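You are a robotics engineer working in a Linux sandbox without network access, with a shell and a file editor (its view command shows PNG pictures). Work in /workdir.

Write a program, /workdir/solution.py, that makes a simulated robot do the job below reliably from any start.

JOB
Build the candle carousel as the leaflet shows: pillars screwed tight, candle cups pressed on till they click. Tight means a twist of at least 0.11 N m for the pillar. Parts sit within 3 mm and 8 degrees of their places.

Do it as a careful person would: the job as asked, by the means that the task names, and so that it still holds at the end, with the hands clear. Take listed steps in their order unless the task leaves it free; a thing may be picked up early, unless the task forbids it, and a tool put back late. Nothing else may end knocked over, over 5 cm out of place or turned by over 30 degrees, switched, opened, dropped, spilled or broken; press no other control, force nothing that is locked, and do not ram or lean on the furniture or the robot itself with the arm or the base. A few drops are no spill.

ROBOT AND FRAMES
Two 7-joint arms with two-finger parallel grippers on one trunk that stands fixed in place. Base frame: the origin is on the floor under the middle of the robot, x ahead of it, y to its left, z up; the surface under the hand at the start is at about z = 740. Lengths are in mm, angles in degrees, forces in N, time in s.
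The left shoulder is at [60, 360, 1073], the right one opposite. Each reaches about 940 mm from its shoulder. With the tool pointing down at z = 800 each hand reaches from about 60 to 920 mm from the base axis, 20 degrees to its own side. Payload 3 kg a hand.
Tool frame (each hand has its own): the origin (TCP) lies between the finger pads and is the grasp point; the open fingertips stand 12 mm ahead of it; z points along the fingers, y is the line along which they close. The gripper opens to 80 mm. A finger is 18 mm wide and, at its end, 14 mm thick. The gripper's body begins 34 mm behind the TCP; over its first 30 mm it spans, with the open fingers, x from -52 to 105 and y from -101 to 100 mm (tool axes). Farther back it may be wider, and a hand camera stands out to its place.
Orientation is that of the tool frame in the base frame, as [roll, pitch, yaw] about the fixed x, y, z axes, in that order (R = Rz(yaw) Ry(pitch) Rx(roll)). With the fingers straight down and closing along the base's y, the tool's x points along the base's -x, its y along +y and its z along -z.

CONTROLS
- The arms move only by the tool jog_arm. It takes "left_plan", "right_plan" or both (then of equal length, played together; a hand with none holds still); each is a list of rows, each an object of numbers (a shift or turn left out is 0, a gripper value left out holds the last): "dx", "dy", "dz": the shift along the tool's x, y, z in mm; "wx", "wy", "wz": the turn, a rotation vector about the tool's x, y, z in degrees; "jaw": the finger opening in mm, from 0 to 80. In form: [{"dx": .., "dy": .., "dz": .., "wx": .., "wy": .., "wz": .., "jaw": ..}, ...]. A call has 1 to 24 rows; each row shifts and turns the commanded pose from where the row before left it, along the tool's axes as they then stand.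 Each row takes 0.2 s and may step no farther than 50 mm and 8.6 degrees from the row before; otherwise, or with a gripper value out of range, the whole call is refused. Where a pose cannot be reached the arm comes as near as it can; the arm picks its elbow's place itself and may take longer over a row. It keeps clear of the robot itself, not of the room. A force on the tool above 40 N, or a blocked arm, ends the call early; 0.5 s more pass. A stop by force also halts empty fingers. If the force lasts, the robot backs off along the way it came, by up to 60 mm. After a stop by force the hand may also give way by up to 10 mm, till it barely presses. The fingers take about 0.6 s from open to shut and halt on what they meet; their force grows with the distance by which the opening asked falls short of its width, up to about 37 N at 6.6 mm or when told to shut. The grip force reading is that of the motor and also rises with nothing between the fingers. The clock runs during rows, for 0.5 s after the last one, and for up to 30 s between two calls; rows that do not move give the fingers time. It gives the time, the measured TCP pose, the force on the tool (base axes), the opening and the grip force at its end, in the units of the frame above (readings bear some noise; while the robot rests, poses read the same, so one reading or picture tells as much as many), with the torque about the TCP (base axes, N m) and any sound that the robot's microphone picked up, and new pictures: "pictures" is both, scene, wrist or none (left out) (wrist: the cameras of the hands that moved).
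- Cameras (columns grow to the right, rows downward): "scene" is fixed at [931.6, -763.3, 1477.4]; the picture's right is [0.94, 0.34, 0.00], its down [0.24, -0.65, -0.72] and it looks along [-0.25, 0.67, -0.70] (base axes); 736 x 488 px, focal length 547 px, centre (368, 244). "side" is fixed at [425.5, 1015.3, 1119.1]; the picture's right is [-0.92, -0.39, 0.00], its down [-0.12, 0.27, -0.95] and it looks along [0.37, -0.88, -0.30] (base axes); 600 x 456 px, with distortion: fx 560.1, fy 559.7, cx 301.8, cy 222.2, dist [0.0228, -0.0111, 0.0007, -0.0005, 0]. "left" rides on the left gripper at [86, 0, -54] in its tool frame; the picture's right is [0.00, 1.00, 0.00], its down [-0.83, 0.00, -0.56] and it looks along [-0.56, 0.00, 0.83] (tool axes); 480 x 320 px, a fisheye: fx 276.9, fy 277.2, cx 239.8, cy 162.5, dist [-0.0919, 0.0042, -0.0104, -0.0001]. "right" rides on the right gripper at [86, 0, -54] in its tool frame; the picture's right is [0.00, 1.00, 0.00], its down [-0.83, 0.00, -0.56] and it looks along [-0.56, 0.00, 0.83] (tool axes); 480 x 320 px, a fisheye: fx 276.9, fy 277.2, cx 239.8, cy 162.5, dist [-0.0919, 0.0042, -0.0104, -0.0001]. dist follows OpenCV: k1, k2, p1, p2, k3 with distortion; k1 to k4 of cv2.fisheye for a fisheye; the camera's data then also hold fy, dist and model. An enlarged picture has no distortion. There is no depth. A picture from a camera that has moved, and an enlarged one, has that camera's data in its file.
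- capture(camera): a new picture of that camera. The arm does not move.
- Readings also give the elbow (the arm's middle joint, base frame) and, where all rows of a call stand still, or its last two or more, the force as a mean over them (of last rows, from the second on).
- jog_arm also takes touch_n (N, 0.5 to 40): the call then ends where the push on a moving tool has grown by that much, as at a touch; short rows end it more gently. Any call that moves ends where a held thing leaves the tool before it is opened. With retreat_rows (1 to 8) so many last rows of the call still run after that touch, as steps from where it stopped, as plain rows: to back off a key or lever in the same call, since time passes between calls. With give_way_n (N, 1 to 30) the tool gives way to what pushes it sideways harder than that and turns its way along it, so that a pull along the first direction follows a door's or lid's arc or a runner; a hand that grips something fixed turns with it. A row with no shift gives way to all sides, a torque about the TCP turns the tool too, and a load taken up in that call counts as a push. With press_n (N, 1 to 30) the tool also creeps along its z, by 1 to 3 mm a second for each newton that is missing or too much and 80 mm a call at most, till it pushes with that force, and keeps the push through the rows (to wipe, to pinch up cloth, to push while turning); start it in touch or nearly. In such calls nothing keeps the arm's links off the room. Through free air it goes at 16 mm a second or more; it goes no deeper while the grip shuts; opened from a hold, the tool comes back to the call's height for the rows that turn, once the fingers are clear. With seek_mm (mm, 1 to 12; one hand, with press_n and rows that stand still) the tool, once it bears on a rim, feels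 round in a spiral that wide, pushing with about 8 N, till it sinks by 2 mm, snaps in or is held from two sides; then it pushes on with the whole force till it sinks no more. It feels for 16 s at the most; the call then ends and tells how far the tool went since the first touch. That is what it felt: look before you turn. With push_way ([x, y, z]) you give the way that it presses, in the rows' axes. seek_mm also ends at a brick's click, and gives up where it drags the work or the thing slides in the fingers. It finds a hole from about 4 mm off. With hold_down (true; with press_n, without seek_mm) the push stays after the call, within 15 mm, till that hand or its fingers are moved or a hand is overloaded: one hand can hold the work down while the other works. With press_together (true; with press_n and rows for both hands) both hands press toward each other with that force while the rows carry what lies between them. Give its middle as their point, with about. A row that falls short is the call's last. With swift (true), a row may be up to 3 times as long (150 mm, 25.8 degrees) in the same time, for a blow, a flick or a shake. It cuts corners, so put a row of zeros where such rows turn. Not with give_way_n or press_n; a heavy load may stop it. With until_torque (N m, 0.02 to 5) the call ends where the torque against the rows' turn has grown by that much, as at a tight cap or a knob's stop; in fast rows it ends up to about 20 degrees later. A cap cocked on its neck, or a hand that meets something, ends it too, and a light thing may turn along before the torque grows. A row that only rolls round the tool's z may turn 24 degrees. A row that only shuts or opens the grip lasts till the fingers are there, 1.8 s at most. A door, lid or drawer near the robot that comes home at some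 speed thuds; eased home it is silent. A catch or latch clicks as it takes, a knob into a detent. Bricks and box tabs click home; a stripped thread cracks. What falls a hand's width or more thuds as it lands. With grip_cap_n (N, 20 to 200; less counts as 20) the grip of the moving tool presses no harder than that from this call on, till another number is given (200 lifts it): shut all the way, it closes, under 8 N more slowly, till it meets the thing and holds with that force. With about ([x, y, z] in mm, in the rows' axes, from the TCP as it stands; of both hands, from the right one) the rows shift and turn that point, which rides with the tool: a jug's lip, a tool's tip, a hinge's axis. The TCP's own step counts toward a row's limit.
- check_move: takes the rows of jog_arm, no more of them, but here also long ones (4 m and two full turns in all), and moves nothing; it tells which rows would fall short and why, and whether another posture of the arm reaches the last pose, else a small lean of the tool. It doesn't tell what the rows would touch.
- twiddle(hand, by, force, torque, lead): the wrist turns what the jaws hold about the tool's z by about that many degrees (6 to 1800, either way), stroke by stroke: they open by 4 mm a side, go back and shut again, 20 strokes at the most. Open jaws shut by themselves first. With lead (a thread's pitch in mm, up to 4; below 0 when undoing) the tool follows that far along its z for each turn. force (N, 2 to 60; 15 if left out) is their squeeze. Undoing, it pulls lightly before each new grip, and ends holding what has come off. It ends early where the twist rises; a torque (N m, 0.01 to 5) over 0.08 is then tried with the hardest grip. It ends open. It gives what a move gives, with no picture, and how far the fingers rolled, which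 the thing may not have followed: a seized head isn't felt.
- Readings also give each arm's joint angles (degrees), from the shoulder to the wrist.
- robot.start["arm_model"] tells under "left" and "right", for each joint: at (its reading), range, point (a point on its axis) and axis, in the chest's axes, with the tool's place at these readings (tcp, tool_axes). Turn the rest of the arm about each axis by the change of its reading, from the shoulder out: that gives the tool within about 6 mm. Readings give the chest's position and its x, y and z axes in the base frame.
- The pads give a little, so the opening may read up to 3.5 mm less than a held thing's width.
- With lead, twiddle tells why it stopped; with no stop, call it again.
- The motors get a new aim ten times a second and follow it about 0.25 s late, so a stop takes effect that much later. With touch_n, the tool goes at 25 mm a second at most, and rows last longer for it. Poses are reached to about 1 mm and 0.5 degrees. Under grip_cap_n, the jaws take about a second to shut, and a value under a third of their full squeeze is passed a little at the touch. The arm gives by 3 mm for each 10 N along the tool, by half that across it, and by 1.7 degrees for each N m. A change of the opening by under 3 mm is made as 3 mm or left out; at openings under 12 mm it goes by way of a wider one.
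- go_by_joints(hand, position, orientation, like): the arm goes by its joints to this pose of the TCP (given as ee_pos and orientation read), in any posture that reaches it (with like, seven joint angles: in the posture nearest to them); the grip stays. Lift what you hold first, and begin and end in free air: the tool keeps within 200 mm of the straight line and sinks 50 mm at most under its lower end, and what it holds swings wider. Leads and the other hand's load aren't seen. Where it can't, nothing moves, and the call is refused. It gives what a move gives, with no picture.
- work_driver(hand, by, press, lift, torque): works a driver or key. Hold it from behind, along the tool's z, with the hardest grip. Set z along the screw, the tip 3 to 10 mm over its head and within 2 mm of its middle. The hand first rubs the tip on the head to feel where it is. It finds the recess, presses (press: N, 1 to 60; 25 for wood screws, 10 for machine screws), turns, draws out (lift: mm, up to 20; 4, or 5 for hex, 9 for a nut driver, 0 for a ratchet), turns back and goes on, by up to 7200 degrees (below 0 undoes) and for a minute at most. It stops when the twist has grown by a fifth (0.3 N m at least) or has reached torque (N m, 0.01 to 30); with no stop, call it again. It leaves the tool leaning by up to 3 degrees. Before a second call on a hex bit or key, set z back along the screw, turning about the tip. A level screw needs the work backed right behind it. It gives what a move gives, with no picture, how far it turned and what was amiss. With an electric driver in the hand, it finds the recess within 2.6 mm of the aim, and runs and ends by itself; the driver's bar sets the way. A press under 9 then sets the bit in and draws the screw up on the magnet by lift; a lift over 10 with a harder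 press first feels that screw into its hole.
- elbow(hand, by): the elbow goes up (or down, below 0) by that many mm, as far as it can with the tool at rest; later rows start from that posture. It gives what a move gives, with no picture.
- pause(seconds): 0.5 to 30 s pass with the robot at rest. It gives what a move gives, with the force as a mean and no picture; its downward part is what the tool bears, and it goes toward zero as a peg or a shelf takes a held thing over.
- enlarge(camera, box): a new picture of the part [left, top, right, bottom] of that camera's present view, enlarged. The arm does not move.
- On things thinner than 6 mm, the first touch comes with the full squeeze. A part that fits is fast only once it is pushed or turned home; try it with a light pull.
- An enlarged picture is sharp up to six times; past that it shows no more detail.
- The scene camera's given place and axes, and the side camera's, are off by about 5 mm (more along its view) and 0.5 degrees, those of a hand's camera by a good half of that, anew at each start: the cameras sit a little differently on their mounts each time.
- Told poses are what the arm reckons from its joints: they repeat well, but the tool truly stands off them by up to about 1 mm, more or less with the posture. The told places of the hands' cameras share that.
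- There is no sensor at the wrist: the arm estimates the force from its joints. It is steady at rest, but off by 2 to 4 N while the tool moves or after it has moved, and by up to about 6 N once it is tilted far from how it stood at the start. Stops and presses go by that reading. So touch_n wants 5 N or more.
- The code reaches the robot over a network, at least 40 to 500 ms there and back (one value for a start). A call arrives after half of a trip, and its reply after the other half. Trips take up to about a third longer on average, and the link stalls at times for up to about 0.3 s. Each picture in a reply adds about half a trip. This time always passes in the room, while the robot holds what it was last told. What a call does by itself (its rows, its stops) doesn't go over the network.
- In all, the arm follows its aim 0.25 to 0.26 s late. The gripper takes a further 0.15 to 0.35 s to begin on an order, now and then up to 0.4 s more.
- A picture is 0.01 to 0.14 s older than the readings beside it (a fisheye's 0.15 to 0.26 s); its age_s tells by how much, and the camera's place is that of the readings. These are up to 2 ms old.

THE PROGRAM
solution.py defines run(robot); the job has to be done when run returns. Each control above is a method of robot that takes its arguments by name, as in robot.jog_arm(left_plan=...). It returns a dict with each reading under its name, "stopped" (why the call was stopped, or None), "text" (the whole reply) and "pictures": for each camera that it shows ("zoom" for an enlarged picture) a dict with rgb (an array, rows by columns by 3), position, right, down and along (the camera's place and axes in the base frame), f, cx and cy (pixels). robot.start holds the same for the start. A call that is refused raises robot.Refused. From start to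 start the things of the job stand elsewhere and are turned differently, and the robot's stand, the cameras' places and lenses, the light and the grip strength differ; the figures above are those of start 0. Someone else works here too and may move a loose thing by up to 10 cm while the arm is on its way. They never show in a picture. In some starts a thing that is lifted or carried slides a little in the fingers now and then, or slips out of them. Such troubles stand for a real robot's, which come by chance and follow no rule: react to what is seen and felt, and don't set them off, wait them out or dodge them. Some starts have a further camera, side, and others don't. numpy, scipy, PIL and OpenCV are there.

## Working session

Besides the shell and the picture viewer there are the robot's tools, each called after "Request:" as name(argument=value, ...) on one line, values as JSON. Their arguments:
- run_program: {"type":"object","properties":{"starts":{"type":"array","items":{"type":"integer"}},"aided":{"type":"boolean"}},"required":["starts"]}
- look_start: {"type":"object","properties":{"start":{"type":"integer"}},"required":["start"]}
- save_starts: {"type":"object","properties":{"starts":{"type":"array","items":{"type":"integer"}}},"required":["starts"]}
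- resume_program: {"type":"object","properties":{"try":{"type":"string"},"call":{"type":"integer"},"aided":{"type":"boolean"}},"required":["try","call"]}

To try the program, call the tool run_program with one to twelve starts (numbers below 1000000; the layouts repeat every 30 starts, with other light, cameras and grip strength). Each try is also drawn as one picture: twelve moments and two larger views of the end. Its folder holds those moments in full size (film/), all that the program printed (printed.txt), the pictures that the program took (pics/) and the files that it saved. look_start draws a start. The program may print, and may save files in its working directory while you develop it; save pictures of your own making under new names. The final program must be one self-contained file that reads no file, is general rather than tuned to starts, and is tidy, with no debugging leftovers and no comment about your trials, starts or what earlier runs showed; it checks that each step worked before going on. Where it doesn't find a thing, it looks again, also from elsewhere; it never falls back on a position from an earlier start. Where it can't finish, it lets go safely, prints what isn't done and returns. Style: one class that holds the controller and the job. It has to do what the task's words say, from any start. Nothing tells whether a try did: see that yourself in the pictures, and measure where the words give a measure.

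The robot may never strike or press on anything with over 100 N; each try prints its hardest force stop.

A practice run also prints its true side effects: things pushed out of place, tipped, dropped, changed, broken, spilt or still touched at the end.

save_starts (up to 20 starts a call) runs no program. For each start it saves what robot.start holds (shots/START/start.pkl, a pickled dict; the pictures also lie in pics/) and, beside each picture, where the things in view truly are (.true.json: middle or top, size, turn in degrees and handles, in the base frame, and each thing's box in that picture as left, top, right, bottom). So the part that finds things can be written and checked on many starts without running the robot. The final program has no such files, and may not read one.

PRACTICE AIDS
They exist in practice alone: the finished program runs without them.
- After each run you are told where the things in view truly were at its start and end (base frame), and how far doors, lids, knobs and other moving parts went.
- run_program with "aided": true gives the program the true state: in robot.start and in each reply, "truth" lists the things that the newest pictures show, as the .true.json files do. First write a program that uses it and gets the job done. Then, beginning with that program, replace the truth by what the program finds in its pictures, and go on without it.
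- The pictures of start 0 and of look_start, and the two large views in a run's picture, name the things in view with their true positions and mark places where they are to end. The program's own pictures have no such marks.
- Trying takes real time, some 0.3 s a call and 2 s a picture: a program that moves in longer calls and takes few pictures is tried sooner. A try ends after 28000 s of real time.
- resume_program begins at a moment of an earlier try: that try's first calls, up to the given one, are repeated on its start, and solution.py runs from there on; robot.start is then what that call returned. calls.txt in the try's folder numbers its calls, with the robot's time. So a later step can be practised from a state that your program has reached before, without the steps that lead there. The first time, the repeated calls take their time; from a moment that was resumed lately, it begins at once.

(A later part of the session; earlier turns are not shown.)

```bash
cd /workdir && cat src/0_head.py
```

```text
"""Builds the candle carousel in the order of its leaflet.

Lengths are in mm, angles in degrees, poses are 4 x 4 matrices in the base frame.
Every part is a set of convex solids with its origin under the middle of its foot.
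The same solids serve to find a part by its colours, to measure it by its edges
and to keep the hands clear of it.
"""
from functools import lru_cache
from itertools import product
from types import SimpleNamespace

import cv2
import numpy as np
from scipy.spatial import ConvexHull
from scipy.spatial.transform import Rotation


def shift(x=0.0, y=0.0, z=0.0):
    pose = np.eye(4)
    pose[:3, 3] = x, y, z
    return pose


def turn(x=0.0, y=0.0, z=0.0):
    pose = np.eye(4)
    pose[:3, :3] = Rotation.from_rotvec([x, y, z], degrees=True).as_matrix()
    return pose


def polar(radius, angle, z=0.0):
    return shift(radius * np.cos(np.radians(angle)), radius * np.sin(np.radians(angle)), z)


def carry(pose, points):
    return np.asarray(points) @ pose[:3, :3].T + pose[:3, 3]


def heading(pose):
    return np.degrees(np.arctan2(pose[1, 0], pose[0, 0]))


def lean(pose):
    return np.degrees(np.arccos(np.clip(pose[2, 2], -1, 1)))


def wrap(angle, period=360):
    return (angle + period / 2) % period - period / 2


def lathe(*profile, at=np.eye(4)):
    """Corners of a round solid from (radius, height) pairs."""
    angles = np.linspace(0, 2 * np.pi, 64 if profile[0][0] > 30 else 24, endpoint=False)
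    grow = 1 + (np.pi / len(angles)) ** 2 / 6
    return carry(at, [(grow * r * np.cos(a), grow * r * np.sin(a), z) for r, z in profile for a in angles])


def mouth(radius, z, at=np.eye(4)):
    """The rim of a hole, as a thin disc."""
    return lathe((radius, z - 0.3), (radius, z), at=at)


def prism(half_width, *side):
    """Corners of a solid from its (x, z) side view."""
    return np.array([(x, y, z) for x, z in side for y in (-half_width, half_width)], float)


def box(xs, ys, zs):
    return np.array(list(product(xs, ys, zs)), float)


STUDS = [polar(71, a, 20) for a in (0, 180)]
PEGS = [polar(90, a, 20) for a in (45, 135, 225, 315)]
RINGS = {'tree': polar(34, 150, 7), 'house': polar(34, 30, 7), 'dog': polar(34, 270, 7)}
HOLDERS = [shift(x, 0, 8) for x in (-112, -70, -28, 14)]
SPIKES = [shift(x, 0, 8) for x in (62, 112)]
FOOT = ('pale', lathe((11, 0), (11, 8)))
BLADE = carry(shift(z=15) @ turn(x=31), [(x, s * y, z) for x, y in ((14, 4.5), (78, 17), (85, 9))
                                         for s in (-1, 1) for z in (-1, 1)])
SOLIDS = {
    'base': [('brown', lathe((110, 0), (110, 17), (107, 20))), ('brass', lathe((12, 20), (12, 24))),
             ('steel', lathe((4, 24), (4, 40), (2, 43)))]
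            + [('steel', lathe((3, 0), (3, 12), at=p)) for p in STUDS]
            + [('brass', lathe((3, 0), (3, 6.5), (2, 8), at=p)) for p in PEGS],
    'pillar': [('pale', lathe((11, 0), (11, 15), (7.5, 20))),
               ('pale', lathe((7.5, 20), (9.5, 30), (9.5, 105), (7, 113))),
               ('pale', lathe((7, 113), (11, 119), (11, 125))), ('pale', lathe((4, 125), (4, 140), (2, 143)))],
    'platter': [('white', lathe((50, 0), (50, 7))), ('pale', lathe((9, 7), (9, 31), (4, 38))),
                ('brass', lathe((4, 38), (4, 170)))]
               + [('white', s) for p in RINGS.values() for s in (lathe((15, 0), (15, 6), at=p), mouth(11.7, 6, p))],
    'tree': [FOOT, ('green', lathe((12, 11), (7, 23.5))), ('green', lathe((11, 23.5), (6, 36))),
             ('green', lathe((9, 36), (0.7, 52)))],
    'house': [FOOT, ('red', prism(9, (-10, 8), (10, 8), (10, 31), (0, 41.3), (-10, 31))),
              ('white', prism(10.6, (-12.8, 30), (-11.5, 28.7), (0, 41), (0, 43))),
              ('white', prism(10.6, (12.8, 30), (11.5, 28.7), (0, 41), (0, 43))),
              ('black', prism(0.3, (-5, 8), (5, 8), (5, 20), (2.5, 24), (-2.5, 24), (-5, 20)) - (0, 9, 0))],
    'dog': [FOOT, ('brown', prism(7, (-10, 8), (9, 8), (8, 33.5), (-1.5, 33.5), (-11, 16))),
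            ('brown', prism(7, (-2, 34), (9, 33.5), (15, 37), (15, 41.5), (8.4, 47), (-2, 47))),
            ('red', box((-2, 9), (-7.4, 7.4), (30.5, 33.5))), ('black', box((-1.7, 4), (-8.2, 8.2), (34.4, 46.2)))],
    'cup': [('brass', lathe((11, 0), (11, 7))), ('brass', lathe((11, 7), (15, 9), (15, 11))),
            ('brass', lathe((10.5, 11), (10.5, 28))), ('brass', mouth(8, 28))],
    'candle': [('red', lathe((6.5, 0), (6.5, 63), (2, 69))), ('white', lathe((0.6, 69), (0.6, 76)))],
    'beam': [('brown', box((-85, 85), (-11, 11), (0, 12))), ('brown', mouth(5.25, 12))]
            + [('brown', mouth(4.75, 12, shift(x))) for x in (-71, 71)],
    'fan': [('pale', lathe((15, 0), (15, 25), (8, 29))), ('red', lathe((8, 29), (8, 47), (5, 50)))]
           + [('pale', carry(turn(z=a), BLADE)) for a in range(0, 360, 45)],
    'rack': [('pale', box((-134, 134), (-24, 24), (0, 8)))]
            + [('pale', s) for p in HOLDERS for s in (lathe((12, 0), (12, 18), at=p), mouth(7.5, 18, p))],
    'leaflet': [('white', prism(212, (0, 0), (148, 260), (149, 259), (1, 0))), ('white', box((2, 190), (-212, 212), (0, 1)))],
    'pad': [('black', np.r_[box((-8.8, 8.8), (0, 9.5), (-5.5, 9.7)), box((-6, 6), (0, 9.5), (12,))])],
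    'finger': [('steel', box((-8.8, 8.8), (9.8, 14), (-5.5, 12))),
               ('steel', np.r_[box((-8.5, 8.5), (7.6, 14), (-5.6,)), box((-11, 11), (14, 26), (-23, -36))])],
    'palm': [('white', box((-21, 21), (-100, 100), (-100, -34)))],
}
# Each colour is a stretch in (log red/green, log blue/green, log brightness) against the table's, and its scatter.
COLOURS = {
    'table': ((0, 0, 0.15), (0, -0.03, -0.7), (0.06, 0.08, 0.3)),
    'white': ((0.23, 0.15, 0.8), (0.23, 0.12, 0.1), (0.06, 0.07, 0.3)),
    'pale': ((0.32, -0.03, 0.5), (0.45, -0.35, -0.2), (0.05, 0.08, 0.3)),
    'brown': ((0.45, 0.05, 0.05), (0.8, -0.55, -1.0), (0.08, 0.1, 0.4)),
    'brass': ((0.35, -0.6, 0), (0.75, -2.2, -1.5), (0.15, 0.18, 0.8)),
    'green': ((-0.3, -0.35, -0.6), (-0.62, -0.58, -0.9), (0.1, 0.15, 0.6)),
    'red': ((1.05, -0.1, -0.4), (1.7, -0.1, -1.0), (0.13, 0.25, 0.6)),
}
OTHER, HIDDEN = len(COLOURS), len(COLOURS) + 1
COUNTS = dict(leaflet=1, base=1, platter=1, fan=1, rack=1, beam=1, pillar=2, candle=4, cup=4, house=1, dog=1, tree=1)
PERIODS = dict(leaflet=360, base=180, platter=120, fan=45, rack=360, beam=180, house=360, dog=360)
CELL, CORNER, EXTENT = 1.5, np.array([150.0, -900.0]), (1200, 760)


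@lru_cache(None)
def shape(kind):
    """Faces and edges of a part's solids, points along the edges, and coloured points within."""
    planes, firsts, edges, sides, dots, inner = [], [], [], [], [], []
    hulls = [ConvexHull(corners) for _, corners in SOLIDS[kind]]
    random = np.random.default_rng(0)
    for (colour, corners), hull in zip(SOLIDS[kind], hulls):
        first_edge = len(edges)
        firsts.append(sum(map(len, planes)))
        planes.append(np.unique(hull.equations.round(4), axis=0))
        for face, others in enumerate(hull.neighbors):
            for k, other in enumerate(others):
                if other > face and hull.equations[face, :3] @ hull.equations[other, :3] < 0.9999:
                    edges.append(corners[np.delete(hull.simplices[face], k)])
                    sides.append(hull.equations[[face, other]])
        dots.append(np.concatenate([np.linspace(a, b, 2 + int(np.linalg.norm(b - a) / 4)) for a, b in edges[first_edge:]]))
        if colour in COLOURS:
            count = int(150 * hull.area / sum(h.area for h in hulls))
            mixed = random.beta(0.5, 0.5, (count, 1))
            points = mixed * random.choice(dots[-1], count) + (1 - mixed) * random.choice(dots[-1], count)
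            inner += [(colour, p) for p in 0.85 * points + 0.15 * corners.mean(0)]
    corners, sides = np.concatenate([c for _, c in SOLIDS[kind]]), np.array(sides)
    middle = (corners.min(0) + corners.max(0)) / 2
    return SimpleNamespace(planes=np.concatenate(planes), firsts=firsts, edges=np.array(edges), sides=sides,
                           sharp=(sides[:, 0, :3] * sides[:, 1, :3]).sum(1) < 0.88, corners=corners,
                           dots=dots, inner=inner,
                           middle=middle, radius=np.linalg.norm(corners - middle, axis=1).max())


class Part:
    """A thing in the room. Its holder is the part that it stands in or on, if that isn't the table."""

    def __init__(self, kind, pose, holder=None):
        self.kind, self.pose, self.holder = kind, pose, holder
```

```bash
cd /workdir && cat src/1_vision.py
```

```text
class Carousel:
    # ------------------------------------------------------------------ measuring by edges

    @staticmethod
    def fisheye(picture, rays):
        """Where rays, given in the camera's axes, meet a fisheye picture."""
        off_axis = np.linalg.norm(rays[..., :2], axis=-1, keepdims=True) + 1e-9
        angle = np.minimum(np.arctan2(off_axis, rays[..., 2:]), 1.25)
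        bent = angle * np.polyval([*picture['dist'][::-1], 1], angle ** 2)
        return (picture['cx'], picture['cy']) + rays[..., :2] * bent / off_axis * (picture['f'], picture['fy'])

    @staticmethod
    def camera_pose(picture):
        pose = shift(*picture['position'])
        pose[:3, :3] = Rotation.from_matrix(np.column_stack([picture[k] for k in ('right', 'down', 'along')])).as_matrix()
        return pose

    def make_view(self, picture, correction=np.eye(4), screens=()):
        """A picture without distortion, with its camera's pose and the parts of the hand that stand in it."""
        rgb, focal = np.asarray(picture['rgb'], np.float32), picture['f']
        centre = np.array([picture['cx'], picture['cy']]) - 0.5
        if picture.get('model') == 'fisheye':
            focal, centre = 330, np.array([450.0, 280.0])
            rays = np.dstack([*np.meshgrid(np.arange(900) - centre[0], np.arange(560) - centre[1]),
                              np.full((560, 900), focal)])
            rgb = self.sample(rgb, self.fisheye(picture, rays) - 0.5)
        smooth = cv2.GaussianBlur(rgb, (0, 0), 0.9)
        light = cv2.GaussianBlur(rgb.mean(2), (0, 0), 6)[..., None] + 25
        gx = cv2.Sobel(smooth, cv2.CV_32F, 1, 0, scale=1 / 8) / light
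        gy = cv2.Sobel(smooth, cv2.CV_32F, 0, 1, scale=1 / 8) / light
        tensor = np.dstack([(gx * gx - gy * gy).sum(2), 2 * (gx * gy).sum(2)])
        return SimpleNamespace(
            camera=self.camera_pose(picture) @ correction, focal=focal, centre=centre, screens=list(screens),
            rgb=rgb, slopes=(gx, gy), grain=tensor / (np.linalg.norm(tensor, axis=2, keepdims=True) + 0.05 ** 2))

    @staticmethod
    def project(view, points):
        local = (points - view.camera[:3, 3]) @ view.camera[:3, :3]
        return view.centre + view.focal * local[..., :2] / np.maximum(local[..., 2:], 1)

    @staticmethod
    def in_frame(view, pixels, margin=3):
        return ((pixels > margin) & (pixels < np.array(view.rgb.shape[1::-1]) - 1 - margin)).all(-1)

    @staticmethod
    def sample(image, pixels):
        pixels = np.asarray(pixels, np.float32)
        return cv2.remap(image, pixels[..., 0], pixels[..., 1], cv2.INTER_LINEAR)

    @staticmethod
    def in_sight(view, points, screens):
        """Which points the camera sees past the given parts."""
        seen = np.ones(len(points), bool)
        eye = view.camera[:3, 3]
        rays = points - eye
        for screen in screens:
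            form, inverse = shape(screen.kind), np.linalg.inv(screen.pose)
            middle = carry(screen.pose, form.middle) - eye
            nearest = rays * np.clip(rays @ middle / (rays * rays).sum(1), 0, 1)[:, None]
            near = np.flatnonzero(seen & (np.linalg.norm(nearest - middle, axis=1) < form.radius))
            if len(near):
                start = (form.planes[:, :3] @ carry(inverse, eye) + form.planes[:, 3] + 0.12).astype(np.float32)
                end = (carry(inverse, points[near]) @ form.planes[:, :3].T + form.planes[:, 3] + 0.12).astype(np.float32)
                cut = start / np.where(np.abs(start - end) < 1e-6, 1e-6, start - end)
                enter = np.where(start > 0, np.where(end > 0, 2, cut), 0)
                leave = np.where((start <= 0) & (end > 0), cut, 1)
                seen[near] = (np.maximum.reduceat(enter, form.firsts, 1)
                              >= np.minimum.reduceat(leave, form.firsts, 1)).all(1)
        return seen

    def outline(self, view, parts, screens):
        """Points a few pixels apart on the parts' visible edges, with the edges' normals in the picture."""
        edges = []
        for item in parts:
            form = shape(item.kind)
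            eye = carry(np.linalg.inv(item.pose), view.camera[:3, 3])
            facing = (form.sides[..., :3] @ eye + form.sides[..., 3] > 0).sum(1)
            edges.append(carry(item.pose, form.edges[(facing == 1) | (facing == 2) & form.sharp]))
        edges = np.concatenate(edges)
        ends = self.project(view, edges)
        along = ends[:, 1] - ends[:, 0]
        lengths = np.minimum(np.linalg.norm(along, axis=1), 1500) + 1e-6
        reach = np.cumsum(lengths)
        marks = np.arange(1, reach[-1], np.clip(reach[-1] / 500, 2, 5))
        k = np.searchsorted(reach, marks)
        points = edges[k, 1] + (edges[k, 0] - edges[k, 1]) * ((reach[k] - marks) / lengths[k])[:, None]
        normals = along[k, ::-1] * (1, -1) / (np.linalg.norm(along[k], axis=1, keepdims=True) + 1e-9)
        keep = np.flatnonzero(self.in_frame(view, self.project(view, points)))
        keep = keep[self.in_sight(view, points[keep], [*parts, *screens, *view.screens])]
        return points[keep], normals[keep]

    def traces(self, views, parts, screens, frame, spread):
        """For each view the outline's pixels and normals, and how the pixels follow each freedom."""
        result = []
        for view in views:
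            points, normals = self.outline(view, parts, screens)
            if len(points) > 8:
                pixels = self.project(view, points)
                nudged = [carry(self.displacement(frame, step), points) for step in np.diag(spread) * 0.01]
                follow = np.stack([(self.project(view, p) - pixels) * 100 for p in nudged], -1)
                result.append((view, pixels, normals, follow))
        return result

    @staticmethod
    def displacement(frame, step):
        return frame @ shift(*step[:3]) @ turn(*step[3:]) @ np.linalg.inv(frame)

    def search_edges(self, traces, tries):
        """The step, in units of the spread, that lays the outlines best on the pictures' edges."""
        random = np.random.default_rng(0)
        sweep = max(np.sqrt((follow ** 2).sum((1, 2)).mean()) for *_, follow in traces)
        best, width = np.zeros((1, 6)), 1.0
        while True:
            steps = best[random.integers(len(best), size=tries)] + random.uniform(-width, width, (tries, 6))
            steps[:len(best)] = best
            scores = np.zeros(tries)
            for view, pixels, normals, follow in traces:
                few = slice(None, None, 1 + len(pixels) // 300)
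                grain = cv2.GaussianBlur(view.grain, (0, 0), max(0.8, sweep * width / 14))
                found = self.sample(grain, pixels[few] + np.einsum('nij,sj->sni', follow[few], steps, optimize=True))
                doubled = np.column_stack([normals[:, 0] ** 2 - normals[:, 1] ** 2, 2 * normals.prod(1)])
                scores += found.reshape(tries, -1) @ doubled[few].ravel().astype(np.float32) * few.step
            best = steps[np.argsort(-scores)[:12]]
            if sweep * width < 12:
                return best[0]
            width, tries = width / 3, max(tries // 2, 200)

    def nearest_edges(self, view, pixels, normals, width):
        """How far along its normal each pixel lies from an edge of the picture, and how clear that edge is."""
        offsets = np.arange(-3 * width - 1, 3 * width + 1.1, 0.5)
        line = pixels[:, None] + offsets[:, None] * normals[:, None]
        gx, gy = (self.sample(slope, line) for slope in view.slopes)
        nx, ny = normals.T[..., None, None]
        across, along = (np.linalg.norm(g, axis=2) for g in (gx * nx + gy * ny, gx * ny - gy * nx))
        before, here, after = across[:, :-2], across[:, 1:-1], across[:, 2:]
        clear = np.maximum(here - 1.5 * along[:, 1:-1], 0) * ((here >= before) & (here > after))
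        clear = clear ** 2 / (clear ** 2 + 0.03 ** 2)
        k = (np.arange(len(pixels)), np.argmax(clear * np.exp(-0.5 * (offsets[1:-1] / width / 1.5) ** 2), 1))
        peak = 0.25 * (after[k] - before[k]) / np.maximum(2 * here[k] - before[k] - after[k], 1e-6)
        return offsets[1:-1][k[1]] + np.clip(peak, -0.5, 0.5), clear[k]

    def fit(self, parts, views, spread, screens=(), frame=None, tries=1500):
        """Moves the parts as one till their outline lies on the pictures' edges.

        The spread gives the shifts and turns, in the frame's axes, by which they may be off.
        Returns the share of the outline that found an edge.
        """
        frame = parts[0].pose if frame is None else frame
        spread, origins = np.array(spread, float), [item.pose for item in parts]
        step, support = np.zeros(6), 0.0
        for widths in ((), (3, 2.5, 2), (1.5, 1.2, 1.2)):
            traces = self.traces(views, parts, screens, frame, spread)
            if not traces:
                return 0.0
            change = self.search_edges(traces, tries) if tries and not widths else np.zeros(6)
            for width in widths:
                matrix, vector, found = 4 * np.eye(6), -4 * (step + change), []
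                for view, pixels, normals, follow in traces:
                    gaps, clear = self.nearest_edges(view, pixels + follow @ change, normals, width)
                    found.append(clear / (1 + (gaps / width) ** 2) ** 2)
                    rows = np.einsum('ni,nij->nj', normals, follow)
                    matrix += 0.3 * (rows.T * found[-1]) @ rows
                    vector += 0.3 * (rows.T * found[-1]) @ gaps
                change += np.linalg.solve(matrix, vector)
                support = np.concatenate(found).mean()
            step += change * (spread > 0)
            for item, origin in zip(parts, origins):
                item.pose = self.displacement(frame, step * spread) @ origin
        return support

    @staticmethod
    def hand_parts(tool, opening):
        """The two pads, the two fingers and the palm."""
        sides = [tool @ turn(z=a) @ shift(y=opening / 2) for a in (0, 180)]
        return [Part(kind, side) for kind in ('pad', 'finger') for side in sides] + [Part('palm', tool)]

    # ------------------------------------------------------------------ finding by colours

    @staticmethod
    def table_colour(view):
        red, green, blue = np.moveaxis(view.rgb, 2, 0)
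        return np.median(view.rgb[(green > 1.04 * red) & (green > 1.08 * blue)], 0)

    def silhouette(self, view, parts, grow=0):
        """The pixels that the parts cover."""
        mask = np.zeros(view.rgb.shape[:2], np.uint8)
        for item in parts:
            for dots in shape(item.kind).dots:
                points = carry(item.pose, dots)
                points = points[(points - view.camera[:3, 3]) @ view.camera[:3, 2] > 10]
                if len(points):
                    cv2.fillConvexPoly(mask, cv2.convexHull(self.project(view, points).round().astype(np.int32)), 1)
        return cv2.dilate(mask, np.ones((2 * grow + 1,) * 2, np.uint8)) > 0

    def label(self, view, green):
        """Gives each pixel of the view its colour's number."""
        logs = np.log(cv2.GaussianBlur(view.rgb, (0, 0), 0.7) + 4) - np.log(green + 4)
        tint = np.dstack([logs[..., 0] - logs[..., 1], logs[..., 2] - logs[..., 1], logs.mean(2)])
        gaps = []
        for first, last, scatter in COLOURS.values():
            offset, stretch = (tint - first) / scatter, np.subtract(last, first) / scatter
            along = np.clip(offset @ stretch / (stretch @ stretch), 0, 1)
            gaps.append(np.linalg.norm(offset - along[..., None] * stretch, axis=2))
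        view.labels = np.argmin([*gaps, np.full_like(gaps[0], 3.2)], 0).astype(np.uint8)
        view.labels[self.silhouette(view, view.screens, 3) | (view.rgb.max(2) < 4)] = HIDDEN
        return view

    @staticmethod
    def merits(kind, colour):
        """What a pixel of each colour counts where this colour of the part is expected."""
        names = list(COLOURS)
        merit = np.full(HIDDEN + 1, -0.3, np.float32)
        merit[[names.index(c) for c, _ in SOLIDS[kind] if c in names]] = 0.4
        merit[[0, names.index(colour), HIDDEN]] = -1, 1, 0
        return merit

    def open_labels(self, view, known):
        return np.where(self.silhouette(view, known, 2), HIDDEN, view.labels)

    def likeness(self, item, views, labels):
        """How well the pictures bear the part's colours where it is thought to be: -1 to 1, and 0 if unseen."""
        colours, points = zip(*shape(item.kind).inner)
        merits = np.array([self.merits(item.kind, colour) for colour in colours])
        total, count = 0.0, 0.25 * len(points)
        for view, seen in zip(views, labels):
            pixels = self.project(view, carry(item.pose, points))
            inside = self.in_frame(view, pixels)
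            found = seen[tuple(pixels[inside].round().astype(int).T[::-1])]
            total += merits[inside][np.arange(len(found)), found].sum()
            count += (found != HIDDEN).sum()
        return total / count

    def plan_view(self, view, image, z):
        """The picture laid on the plane at height z, on every second cell of the table's map."""
        cells = np.array([[0, 2 * CELL, CORNER[0]], [2 * CELL, 0, CORNER[1]], [0, 0, z]])
        cells[:, 2] -= view.camera[:3, 3]
        lens = np.array([[view.focal, 0, view.centre[0]], [0, view.focal, view.centre[1]], [0, 0, 1]])
        mapping = lens @ view.camera[:3, :3].T @ cells
        size = EXTENT[0] // 2, EXTENT[1] // 2
        ahead = mapping[2, 0] * np.arange(size[0]) + mapping[2, 1] * np.arange(size[1])[:, None] + mapping[2, 2] > 10
        return cv2.warpPerspective(image, mapping, size, flags=cv2.WARP_INVERSE_MAP | cv2.INTER_LINEAR) * ahead

    def find_table(self, views):
        """Maps how far each spot lies within the table's edge."""
        green = sum(self.plan_view(v, np.float32(v.labels == 0), self.table) for v in views) > 0.5
        green = cv2.morphologyEx(np.uint8(green), cv2.MORPH_OPEN, np.ones((9, 9), np.uint8))
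        top = np.zeros_like(green)
        cv2.fillConvexPoly(top, cv2.convexHull(cv2.findNonZero(green)), 1)
        self.inland = cv2.distanceTransform(top, cv2.DIST_L2, 5) * 2 * CELL

    def search(self, kind, poses, views, labels):
        """Slides a part in each of these poses over the table, and returns it where its colours fit best."""
        colours, points = zip(*shape(kind).inner)

        @lru_cache(None)
        def evidence(colour, level):
            merit = self.merits(kind, colour)
            layers = [sum(self.plan_view(v, table[seen], level) for v, seen in zip(views, labels))
                      for table in (merit, np.float32(merit != 0))]
            return np.pad(np.array(layers), ((0, 0), (90, 90), (90, 90)))

        best, (rows, columns) = (-1, None), self.inland.shape
        for pose in poses:
            sums = np.zeros((2, rows, columns), np.float32)
            for colour, (x, y, z) in zip(colours, carry(pose, points)):
                i, j = 90 + round(x / 2 / CELL), 90 + round(y / 2 / CELL)
                sums += evidence(colour, 4 * round(z / 4))[:, i:i + rows, j:j + columns]
            scores = sums[0] / (sums[1] + 0.6 * len(points)) * (self.inland > 8)
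            scores = cv2.GaussianBlur(scores, (0, 0), 0.8)
            if scores.max() > best[0]:
                spot = CORNER + 2 * CELL * np.array(np.unravel_index(scores.argmax(), scores.shape))
                best = scores.max(), Part(kind, shift(*spot) @ pose)
        return best[1]
```

```bash
cd /workdir && cat dev.py && cat t4.py && cat xlib.py && cat e1.py && ls
```

```text
import pickle,glob,numpy as np,cv2,time
exec(open('/workdir/src/0_head.py').read()+open('/workdir/src/1_vision.py').read())
part=Part
from rect import tile,save
C=Carousel.__new__(Carousel)
KS=(30,31,32,34,37,42,44,49,51,54,55,56)
def load(k): return pickle.load(open(f'/workdir/runs/012_start{k}/data.pkl','rb'))
def T44(pR):
    T=np.eye(4);T[:3,3]=pR[0];T[:3,:3]=pR[1];return T
def draw(view,parts,screens=(),sc=1,gamma=.7,crop=False):
    im=(255*(view.rgb/255.)**gamma).astype(np.uint8); im=cv2.resize(im,None,fx=sc,fy=sc,interpolation=cv2.INTER_CUBIC)
    P,n=C.outline(view,parts,screens); uv=(C.project(view,P)+.5)*sc-.5
    for u,v in uv: im[int(round(v)),int(round(u))]=(0,255,255)
    if crop and len(uv):
        a=np.maximum(uv.min(0)-15,0).astype(int);b=(uv.max(0)+15).astype(int); im=im[a[1]:b[1],a[0]:b[0]]
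    return im
KIND={'carousel base':'base','carousel platter':'platter','dog figure':'dog','doghouse figure':'house','fir tree figure':'tree','crossbeam':'beam','fan wheel':'fan','red candle':'candle','pillar':'pillar','candle cup':'cup'}
def tpart(t):
    p=shift(t['centre'][0],t['centre'][1],t['foot_top_z'][0])@turn(z=t['yaw']); k=KIND[t['name']]
    return part(k,p@shift(-2) if k=='dog' else p)
from scipy.spatial import cKDTree
def refine(kind,build,par,items,sig=None,iters=6,first=True):
    """items: list of dict(parts,views,spread,frame,screens); joint GN over shape parameters"""
    names=list(par); x0=np.array([par[n] for n in names],float); x=x0.copy(); sg=np.array([(sig or {}).get(n,1.) for n in names])
    def setp(x): SOLIDS[kind]=build(SimpleNamespace(**dict(zip(names,x)))); shape.cache_clear()
    for it in items: it['o']=[p.pose for p in it['parts']]; it.setdefault('screens',()); it.setdefault('frame',it['parts'][0].pose)
    for k in range(iters):
        setp(x); Q=[]
        for it in items:
            for p,o in zip(it['parts'],it['o']): p.pose=o
            it['q']=C.fit(it['parts'],it['views'],it['spread'],it['screens'],it['frame']); Q.append(it['q'])
            it['tr']=C.traces(it['views'],it['parts'],it['screens'],it['frame'],np.array(it['spread'],float)); it['J']=[[] for _ in it['tr']]
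        for j in range(len(x)):
            y=x.copy(); y[j]+=.1; setp(y)
            for it in items:
                for (v,px,n,f),J in zip(it['tr'],it['J']):
                    P2,n2=C.outline(v,it['parts'],it['screens']); p2=C.project(v,P2)
                    e=lambda p,n:np.c_[p,15*(n[:,0]**2-n[:,1]**2),30*n.prod(1)]
                    d,i=cKDTree(e(p2,n2)).query(e(px,n)); m=n+n2[i]*np.sign((n*n2[i]).sum(1))[:,None]; m/=np.linalg.norm(m,axis=1)[:,None]
                    dd=((p2[i]-px)*m).sum(1); J.append(np.where((d<6)&(np.abs(dd)>.01),dd,0)*10)
        A=np.diag(1/sg**2); b=(x0-x)/sg**2; w0=[4,3,2,1.5][min(k,3)] if first else 1.5
        for it in items:
            n_=len(x); M=np.zeros((n_+6,n_+6)); M[n_:,n_:]=4*np.eye(6); r=np.zeros(n_+6)
            D=np.linalg.inv(it['frame'])@it['parts'][0].pose@np.linalg.inv(it['o'][0])@it['frame']
            it['step']=np.r_[D[:3,3],Rotation.from_matrix(D[:3,:3]).as_rotvec(degrees=True)]
            r[n_:]=-4*it['step']/np.maximum(it['spread'],1e-6)*(np.array(it['spread'])>0)
            for (v,px,n,f),J in zip(it['tr'],it['J']):
                g,c=C.nearest_edges(v,px,n,w0); w=.3*c/(1+(g/w0)**2)**2
                R=np.c_[np.array(J).T,np.einsum('ni,nij->nj',n,f)]; M+=(R.T*w)@R; r+=(R.T*w)@g
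            K=M[:n_,n_:]@np.linalg.inv(M[n_:,n_:]); A+=M[:n_,:n_]-K@M[n_:,:n_]; b+=r[:n_]-K@r[n_:]
        x+=np.clip(np.linalg.solve(A,b),-1,1)
    setp(x); print(kind,'q',np.round([np.min(Q),np.mean(Q)],2),{n:round(float(v),2) for n,v in zip(names,x)})
    return dict(zip(names,x))
def calib(pics,T,w=80):
    V=[C.make_view(p) for p in pics]; H=C.hand_parts(T,w); o=H[0].pose; F=V[0].camera
    q=C.fit(H[:2],V,(6,6,11,0,0,.6),H[2:],F); return np.linalg.inv(F)@o@np.linalg.inv(H[0].pose)@F,q
def sview(s,cal): return C.make_view(s['pic'],cal,C.hand_parts(T44(s['pose']),s['opening']))
from dev import *
import sys
CAL=pickle.load(open('cal.pkl','rb')); C.table=740; ims=[]
for k in KS:
    d=load(k); V=[sview(s,CAL[k,s['hand']]) for s in d['S'] if s['tag'] in('A','B')]; t0=time.time()
    for v in V: C.label(v,C.table_colour(v))
    C.find_table(V); known=[]; out=''; T=[tpart(t) for t in d['truth']]
    for kind,n in COUNTS.items():
        step=dict(leaflet=6,base=180,platter=120,fan=5,rack=5,beam=6,house=360,dog=360).get(kind,360)
        yaws=range(-42,43,6) if kind=='leaflet' else range(0,PERIODS.get(kind,360),step)
        for i in range(n+(kind in('cup','dog','house','tree'))):
            L=[C.open_labels(v,known) for v in V]
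            p=C.search(kind,[shift(z=748 if kind in('pillar','candle') else 740)@turn(z=a) for a in yaws],V,L)
            q=C.fit([p],V,(25,25,0,0,0,5) if kind=='leaflet' else (8,8,0,0,0,4 if kind in('fan','rack','beam') else 0),known)
            e=min([np.linalg.norm((t.pose-p.pose)[:2,3]) for t in T if t.kind==kind]+[999])
            out+=' %s %.2f/%.2f%s'%(kind[:3] if i==0 else '+' if i>=n else '',C.likeness(p,V,L),q,'' if e<3.5 or e==999 or i>=n else '!%d'%e)
            if i<n: known.append(p)
    print(k,out.replace('0.','.'),round(time.time()-t0))
    if len(ims)<4:
        for v in V[2:]:
            pal=np.array([(60,110,60),(255,255,255),(230,200,140),(130,70,30),(255,200,0),(0,255,0),(255,0,0),(0,0,255),(0,0,0)],np.float32); v.rgb=pal[v.labels]; ims.append(draw(v,known,gamma=1))
save('pics/m0.png',tile(ims,1810))
import numpy as np
from scipy.spatial.transform import Rotation as Rot, Slerp
def tool(az,tilt=0):
    """az: direction of tool x (camera side) in plan; tilt: fingers lean toward az"""
    a,t=np.radians([az,tilt]); h=np.array([np.cos(a),np.sin(a),0]); up=np.array([0,0,1.])
    z=h*np.sin(t)-up*np.cos(t); x=h*np.cos(t)+up*np.sin(t)
    return np.column_stack([x,np.cross(z,x),z])
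class X:
    def __init__(s,robot):
        s.r=robot; s.st=dict(robot.start); s.n=0
    def upd(s,r,what=''):
        s.st.update(r); s.n+=1
        if r.get('stopped'): print('  STOP',what,r['stopped'])
        return r
    def pose(s,h):
        return np.array(s.st[h+'_ee_pos'],float),Rot.from_euler('xyz',s.st[h+'_orientation'],degrees=True).as_matrix()
    def rows(s,h,wps,step=40,turn=8):
        p,R=s.pose(h); out=[]
        for q,Q in wps:
            q=np.array(q,float); Q=R if Q is None else Q
            rv=Rot.from_matrix(R.T@Q).as_rotvec(degrees=True)
            n=int(max(1,np.ceil(np.linalg.norm(q-p)/step),np.ceil(np.linalg.norm(rv)/turn)))
            d=(q-p)/n
            for i in range(n):
                l=R.T@d; out.append(dict(dx=l[0],dy=l[1],dz=l[2],wx=rv[0]/n,wy=rv[1]/n,wz=rv[2]/n))
                R=R@Rot.from_rotvec(rv/n,degrees=True).as_matrix()
            p=q
        return [{k:float(v) for k,v in r.items()} for r in out]
    def go(s,h,p,R=None,jaw=None,step=40,via=(),**kw):
        rows=s.rows(h,list(via)+[(p,R)],step)
        if jaw is not None: rows[0]['jaw']=jaw
        for i in range(0,len(rows),24):
            r=s.upd(s.r.jog_arm(**{h+'_plan':rows[i:i+24]},**kw),'go')
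            if r['stopped']: break
        q,Q=s.pose(h)
        print('go',h,np.round(p,1),'err',np.round(q-p,1),None if R is None else np.round(Rot.from_matrix(Q@R.T).as_rotvec(degrees=True),2),'F',s.st[h+'_wrist_force'],'M',s.st[h+'_moment'],'j',s.st[h+'_joint angles'],'t',s.st['time_s'])
        return r
    def jaw(s,h,w,**kw):
        r=s.upd(s.r.jog_arm(**{h+'_plan':[dict(jaw=w)]},**kw))
        print('jaw',h,w,s.st[h+'_opening'],s.st[h+'_grip_force'],'F',s.st[h+'_wrist_force'])
        return r
    def cap(s,c): return s.upd(s.r.capture(camera=c))['pictures'][c]
    def zoom(s,c,box): return s.r.enlarge(camera=c,box=[int(round(b)) for b in box])['pictures']['zoom']
    def things(s,n): return [t for t in s.truth if t['name']==n]
    def cam(s,h):
        p,R=s.pose(h)
        c=dict(s.r.start['pictures'][h]); c['position']=p+R@[86.2,0,-54.3]
        c['right']=R@[0,1,0]; c['down']=R@[-.8274,0,-.5617]; c['along']=R@[-.5617,0,.8274]
        return c
    def zoom_at(s,c,P,half):
        cam=s.cam(c) if c in('left','right') else s.r.start['pictures'][c]
        u,v=project(cam,np.array([P],float))[0]
        H,W=cam['rgb'].shape[:2]
        u=np.clip(u,half,W-half);v=np.clip(v,half,H-half)
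        return s.zoom(c,[u-half,v-half,u+half,v+half])
def project(c,P):
    d=np.asarray(P,float)-c['position']; x,y,z=d@c['right'],d@c['down'],d@c['along']
    if c.get('model')=='fisheye':
        r=np.hypot(x,y)+1e-9; th=np.arctan2(r,z); k=c['dist']
        g=th*(1+k[0]*th**2+k[1]*th**4+k[2]*th**6+k[3]*th**8)/r
        a,b=x*g,y*g
    else: a,b=x/z,y/z
    return np.stack([c['cx']+c['f']*a,c['cy']+c.get('fy',c['f'])*b],-1)
def brief(r,h):
    return ' | '.join(l.replace(h+'_','') for l in r['text'].split('\n') if not any(l.startswith(k) for k in ('chest','left' if h=='right' else 'right',h+'_elbow',h+'_joint',h+' joints')))
import pickle
def run(robot):
    x=X(robot); S=[]; truth=list(robot.start['truth'])
    def keep(tag,h,pic,r=None):
        S.append(dict(tag=tag,hand=h,pic=pic,pose=x.pose(h),opening=x.st[h+'_opening'],joints=x.st[h+'_joint angles']))
        for t in (r or {}).get('truth',[]):
            if not any(q['name']==t['name'] and np.linalg.norm(np.subtract(q['centre'],t['centre']))<4 for q in truth): truth.append(t)
    def full(tag,h):
        r=x.upd(robot.capture(camera=h)); keep(tag,h,r['pictures'][h],r)
    def fingers(tag,h,w):
        p,R=x.pose(h)
        for s in ((-1,1) if w>40 else (0,)):
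            keep(tag,h,x.zoom_at(h,p+R@[9,s*(w/2+6),-4],55 if s else 80))
    for h,s in (('left',1),('right',-1)):
        x.go(h,[620,s*330,1100],tool(180)); full('A',h); fingers('f80',h,80)
        x.go(h,[720,s*330,1050],tool(360,34),via=[([660,s*330,1100],tool(270))]); full('B',h)
        for b in ([0,0,240,240],[120,0,360,240],[240,0,480,240]): keep('Bz',h,x.zoom(h,b))
        for t in list(truth):
            if t['centre'][1]*s>-60 and not any(k in t['name'] for k in('red','pillar')):
                keep('z '+t['name'],h,x.zoom_at(h,t['centre'],max(40,max(t['size'])*.5)))
        x.jaw(h,24); fingers('f24',h,24); x.jaw(h,80)
        if s>0: x.go(h,[500,500,1080],tool(270))
    h='right'
    c=min([t for t in truth if 'cup' in t['name']],key=lambda t:np.hypot(t['centre'][0]-600,t['centre'][1]+300))['centre']
    for az in (360,270,180,90):
        x.go(h,[c[0],c[1],915],tool(az),via=[([c[0],c[1],1000],tool(az))] if az==360 else []); keep('cal',h,x.zoom_at(h,c,40))
    x.go(h,[c[0],c[1],915],tool(180))
    print('fine')
    for d in ([0,0,0],[.3,0,0],[.3,0,0],[.3,0,0],[-.3,0,0],[-.3,0,0],[-1,0,0],[1,0,0],[0,.3,0],[0,.3,0],[0,-.3,0],[0,-1,0],[0,0,10],[0,0,10],[0,0,-10],[0,0,-10],[0,0,.5]):
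        p,R=x.pose(h); x.upd(robot.jog_arm(right_plan=[dict(dx=d[0],dy=d[1],dz=d[2])])); q,Q=x.pose(h)
        print(d,np.round(R.T@(q-p),1),np.round(Rot.from_matrix(R.T@Q).as_rotvec(degrees=True),1),x.st[h+'_wrist_force'])
    pickle.dump(dict(S=S,truth=truth,cup=c,start={k:v for k,v in robot.start.items()}),open('data.pkl','wb'))
cal.pkl
dev.py
e1.py
lay.py
mont.py
pics
rect.py
runs
shots
solution.py
src
start0
t1.py
t2.py
t3.py
t4.py
t4p.py
xlib.py
```

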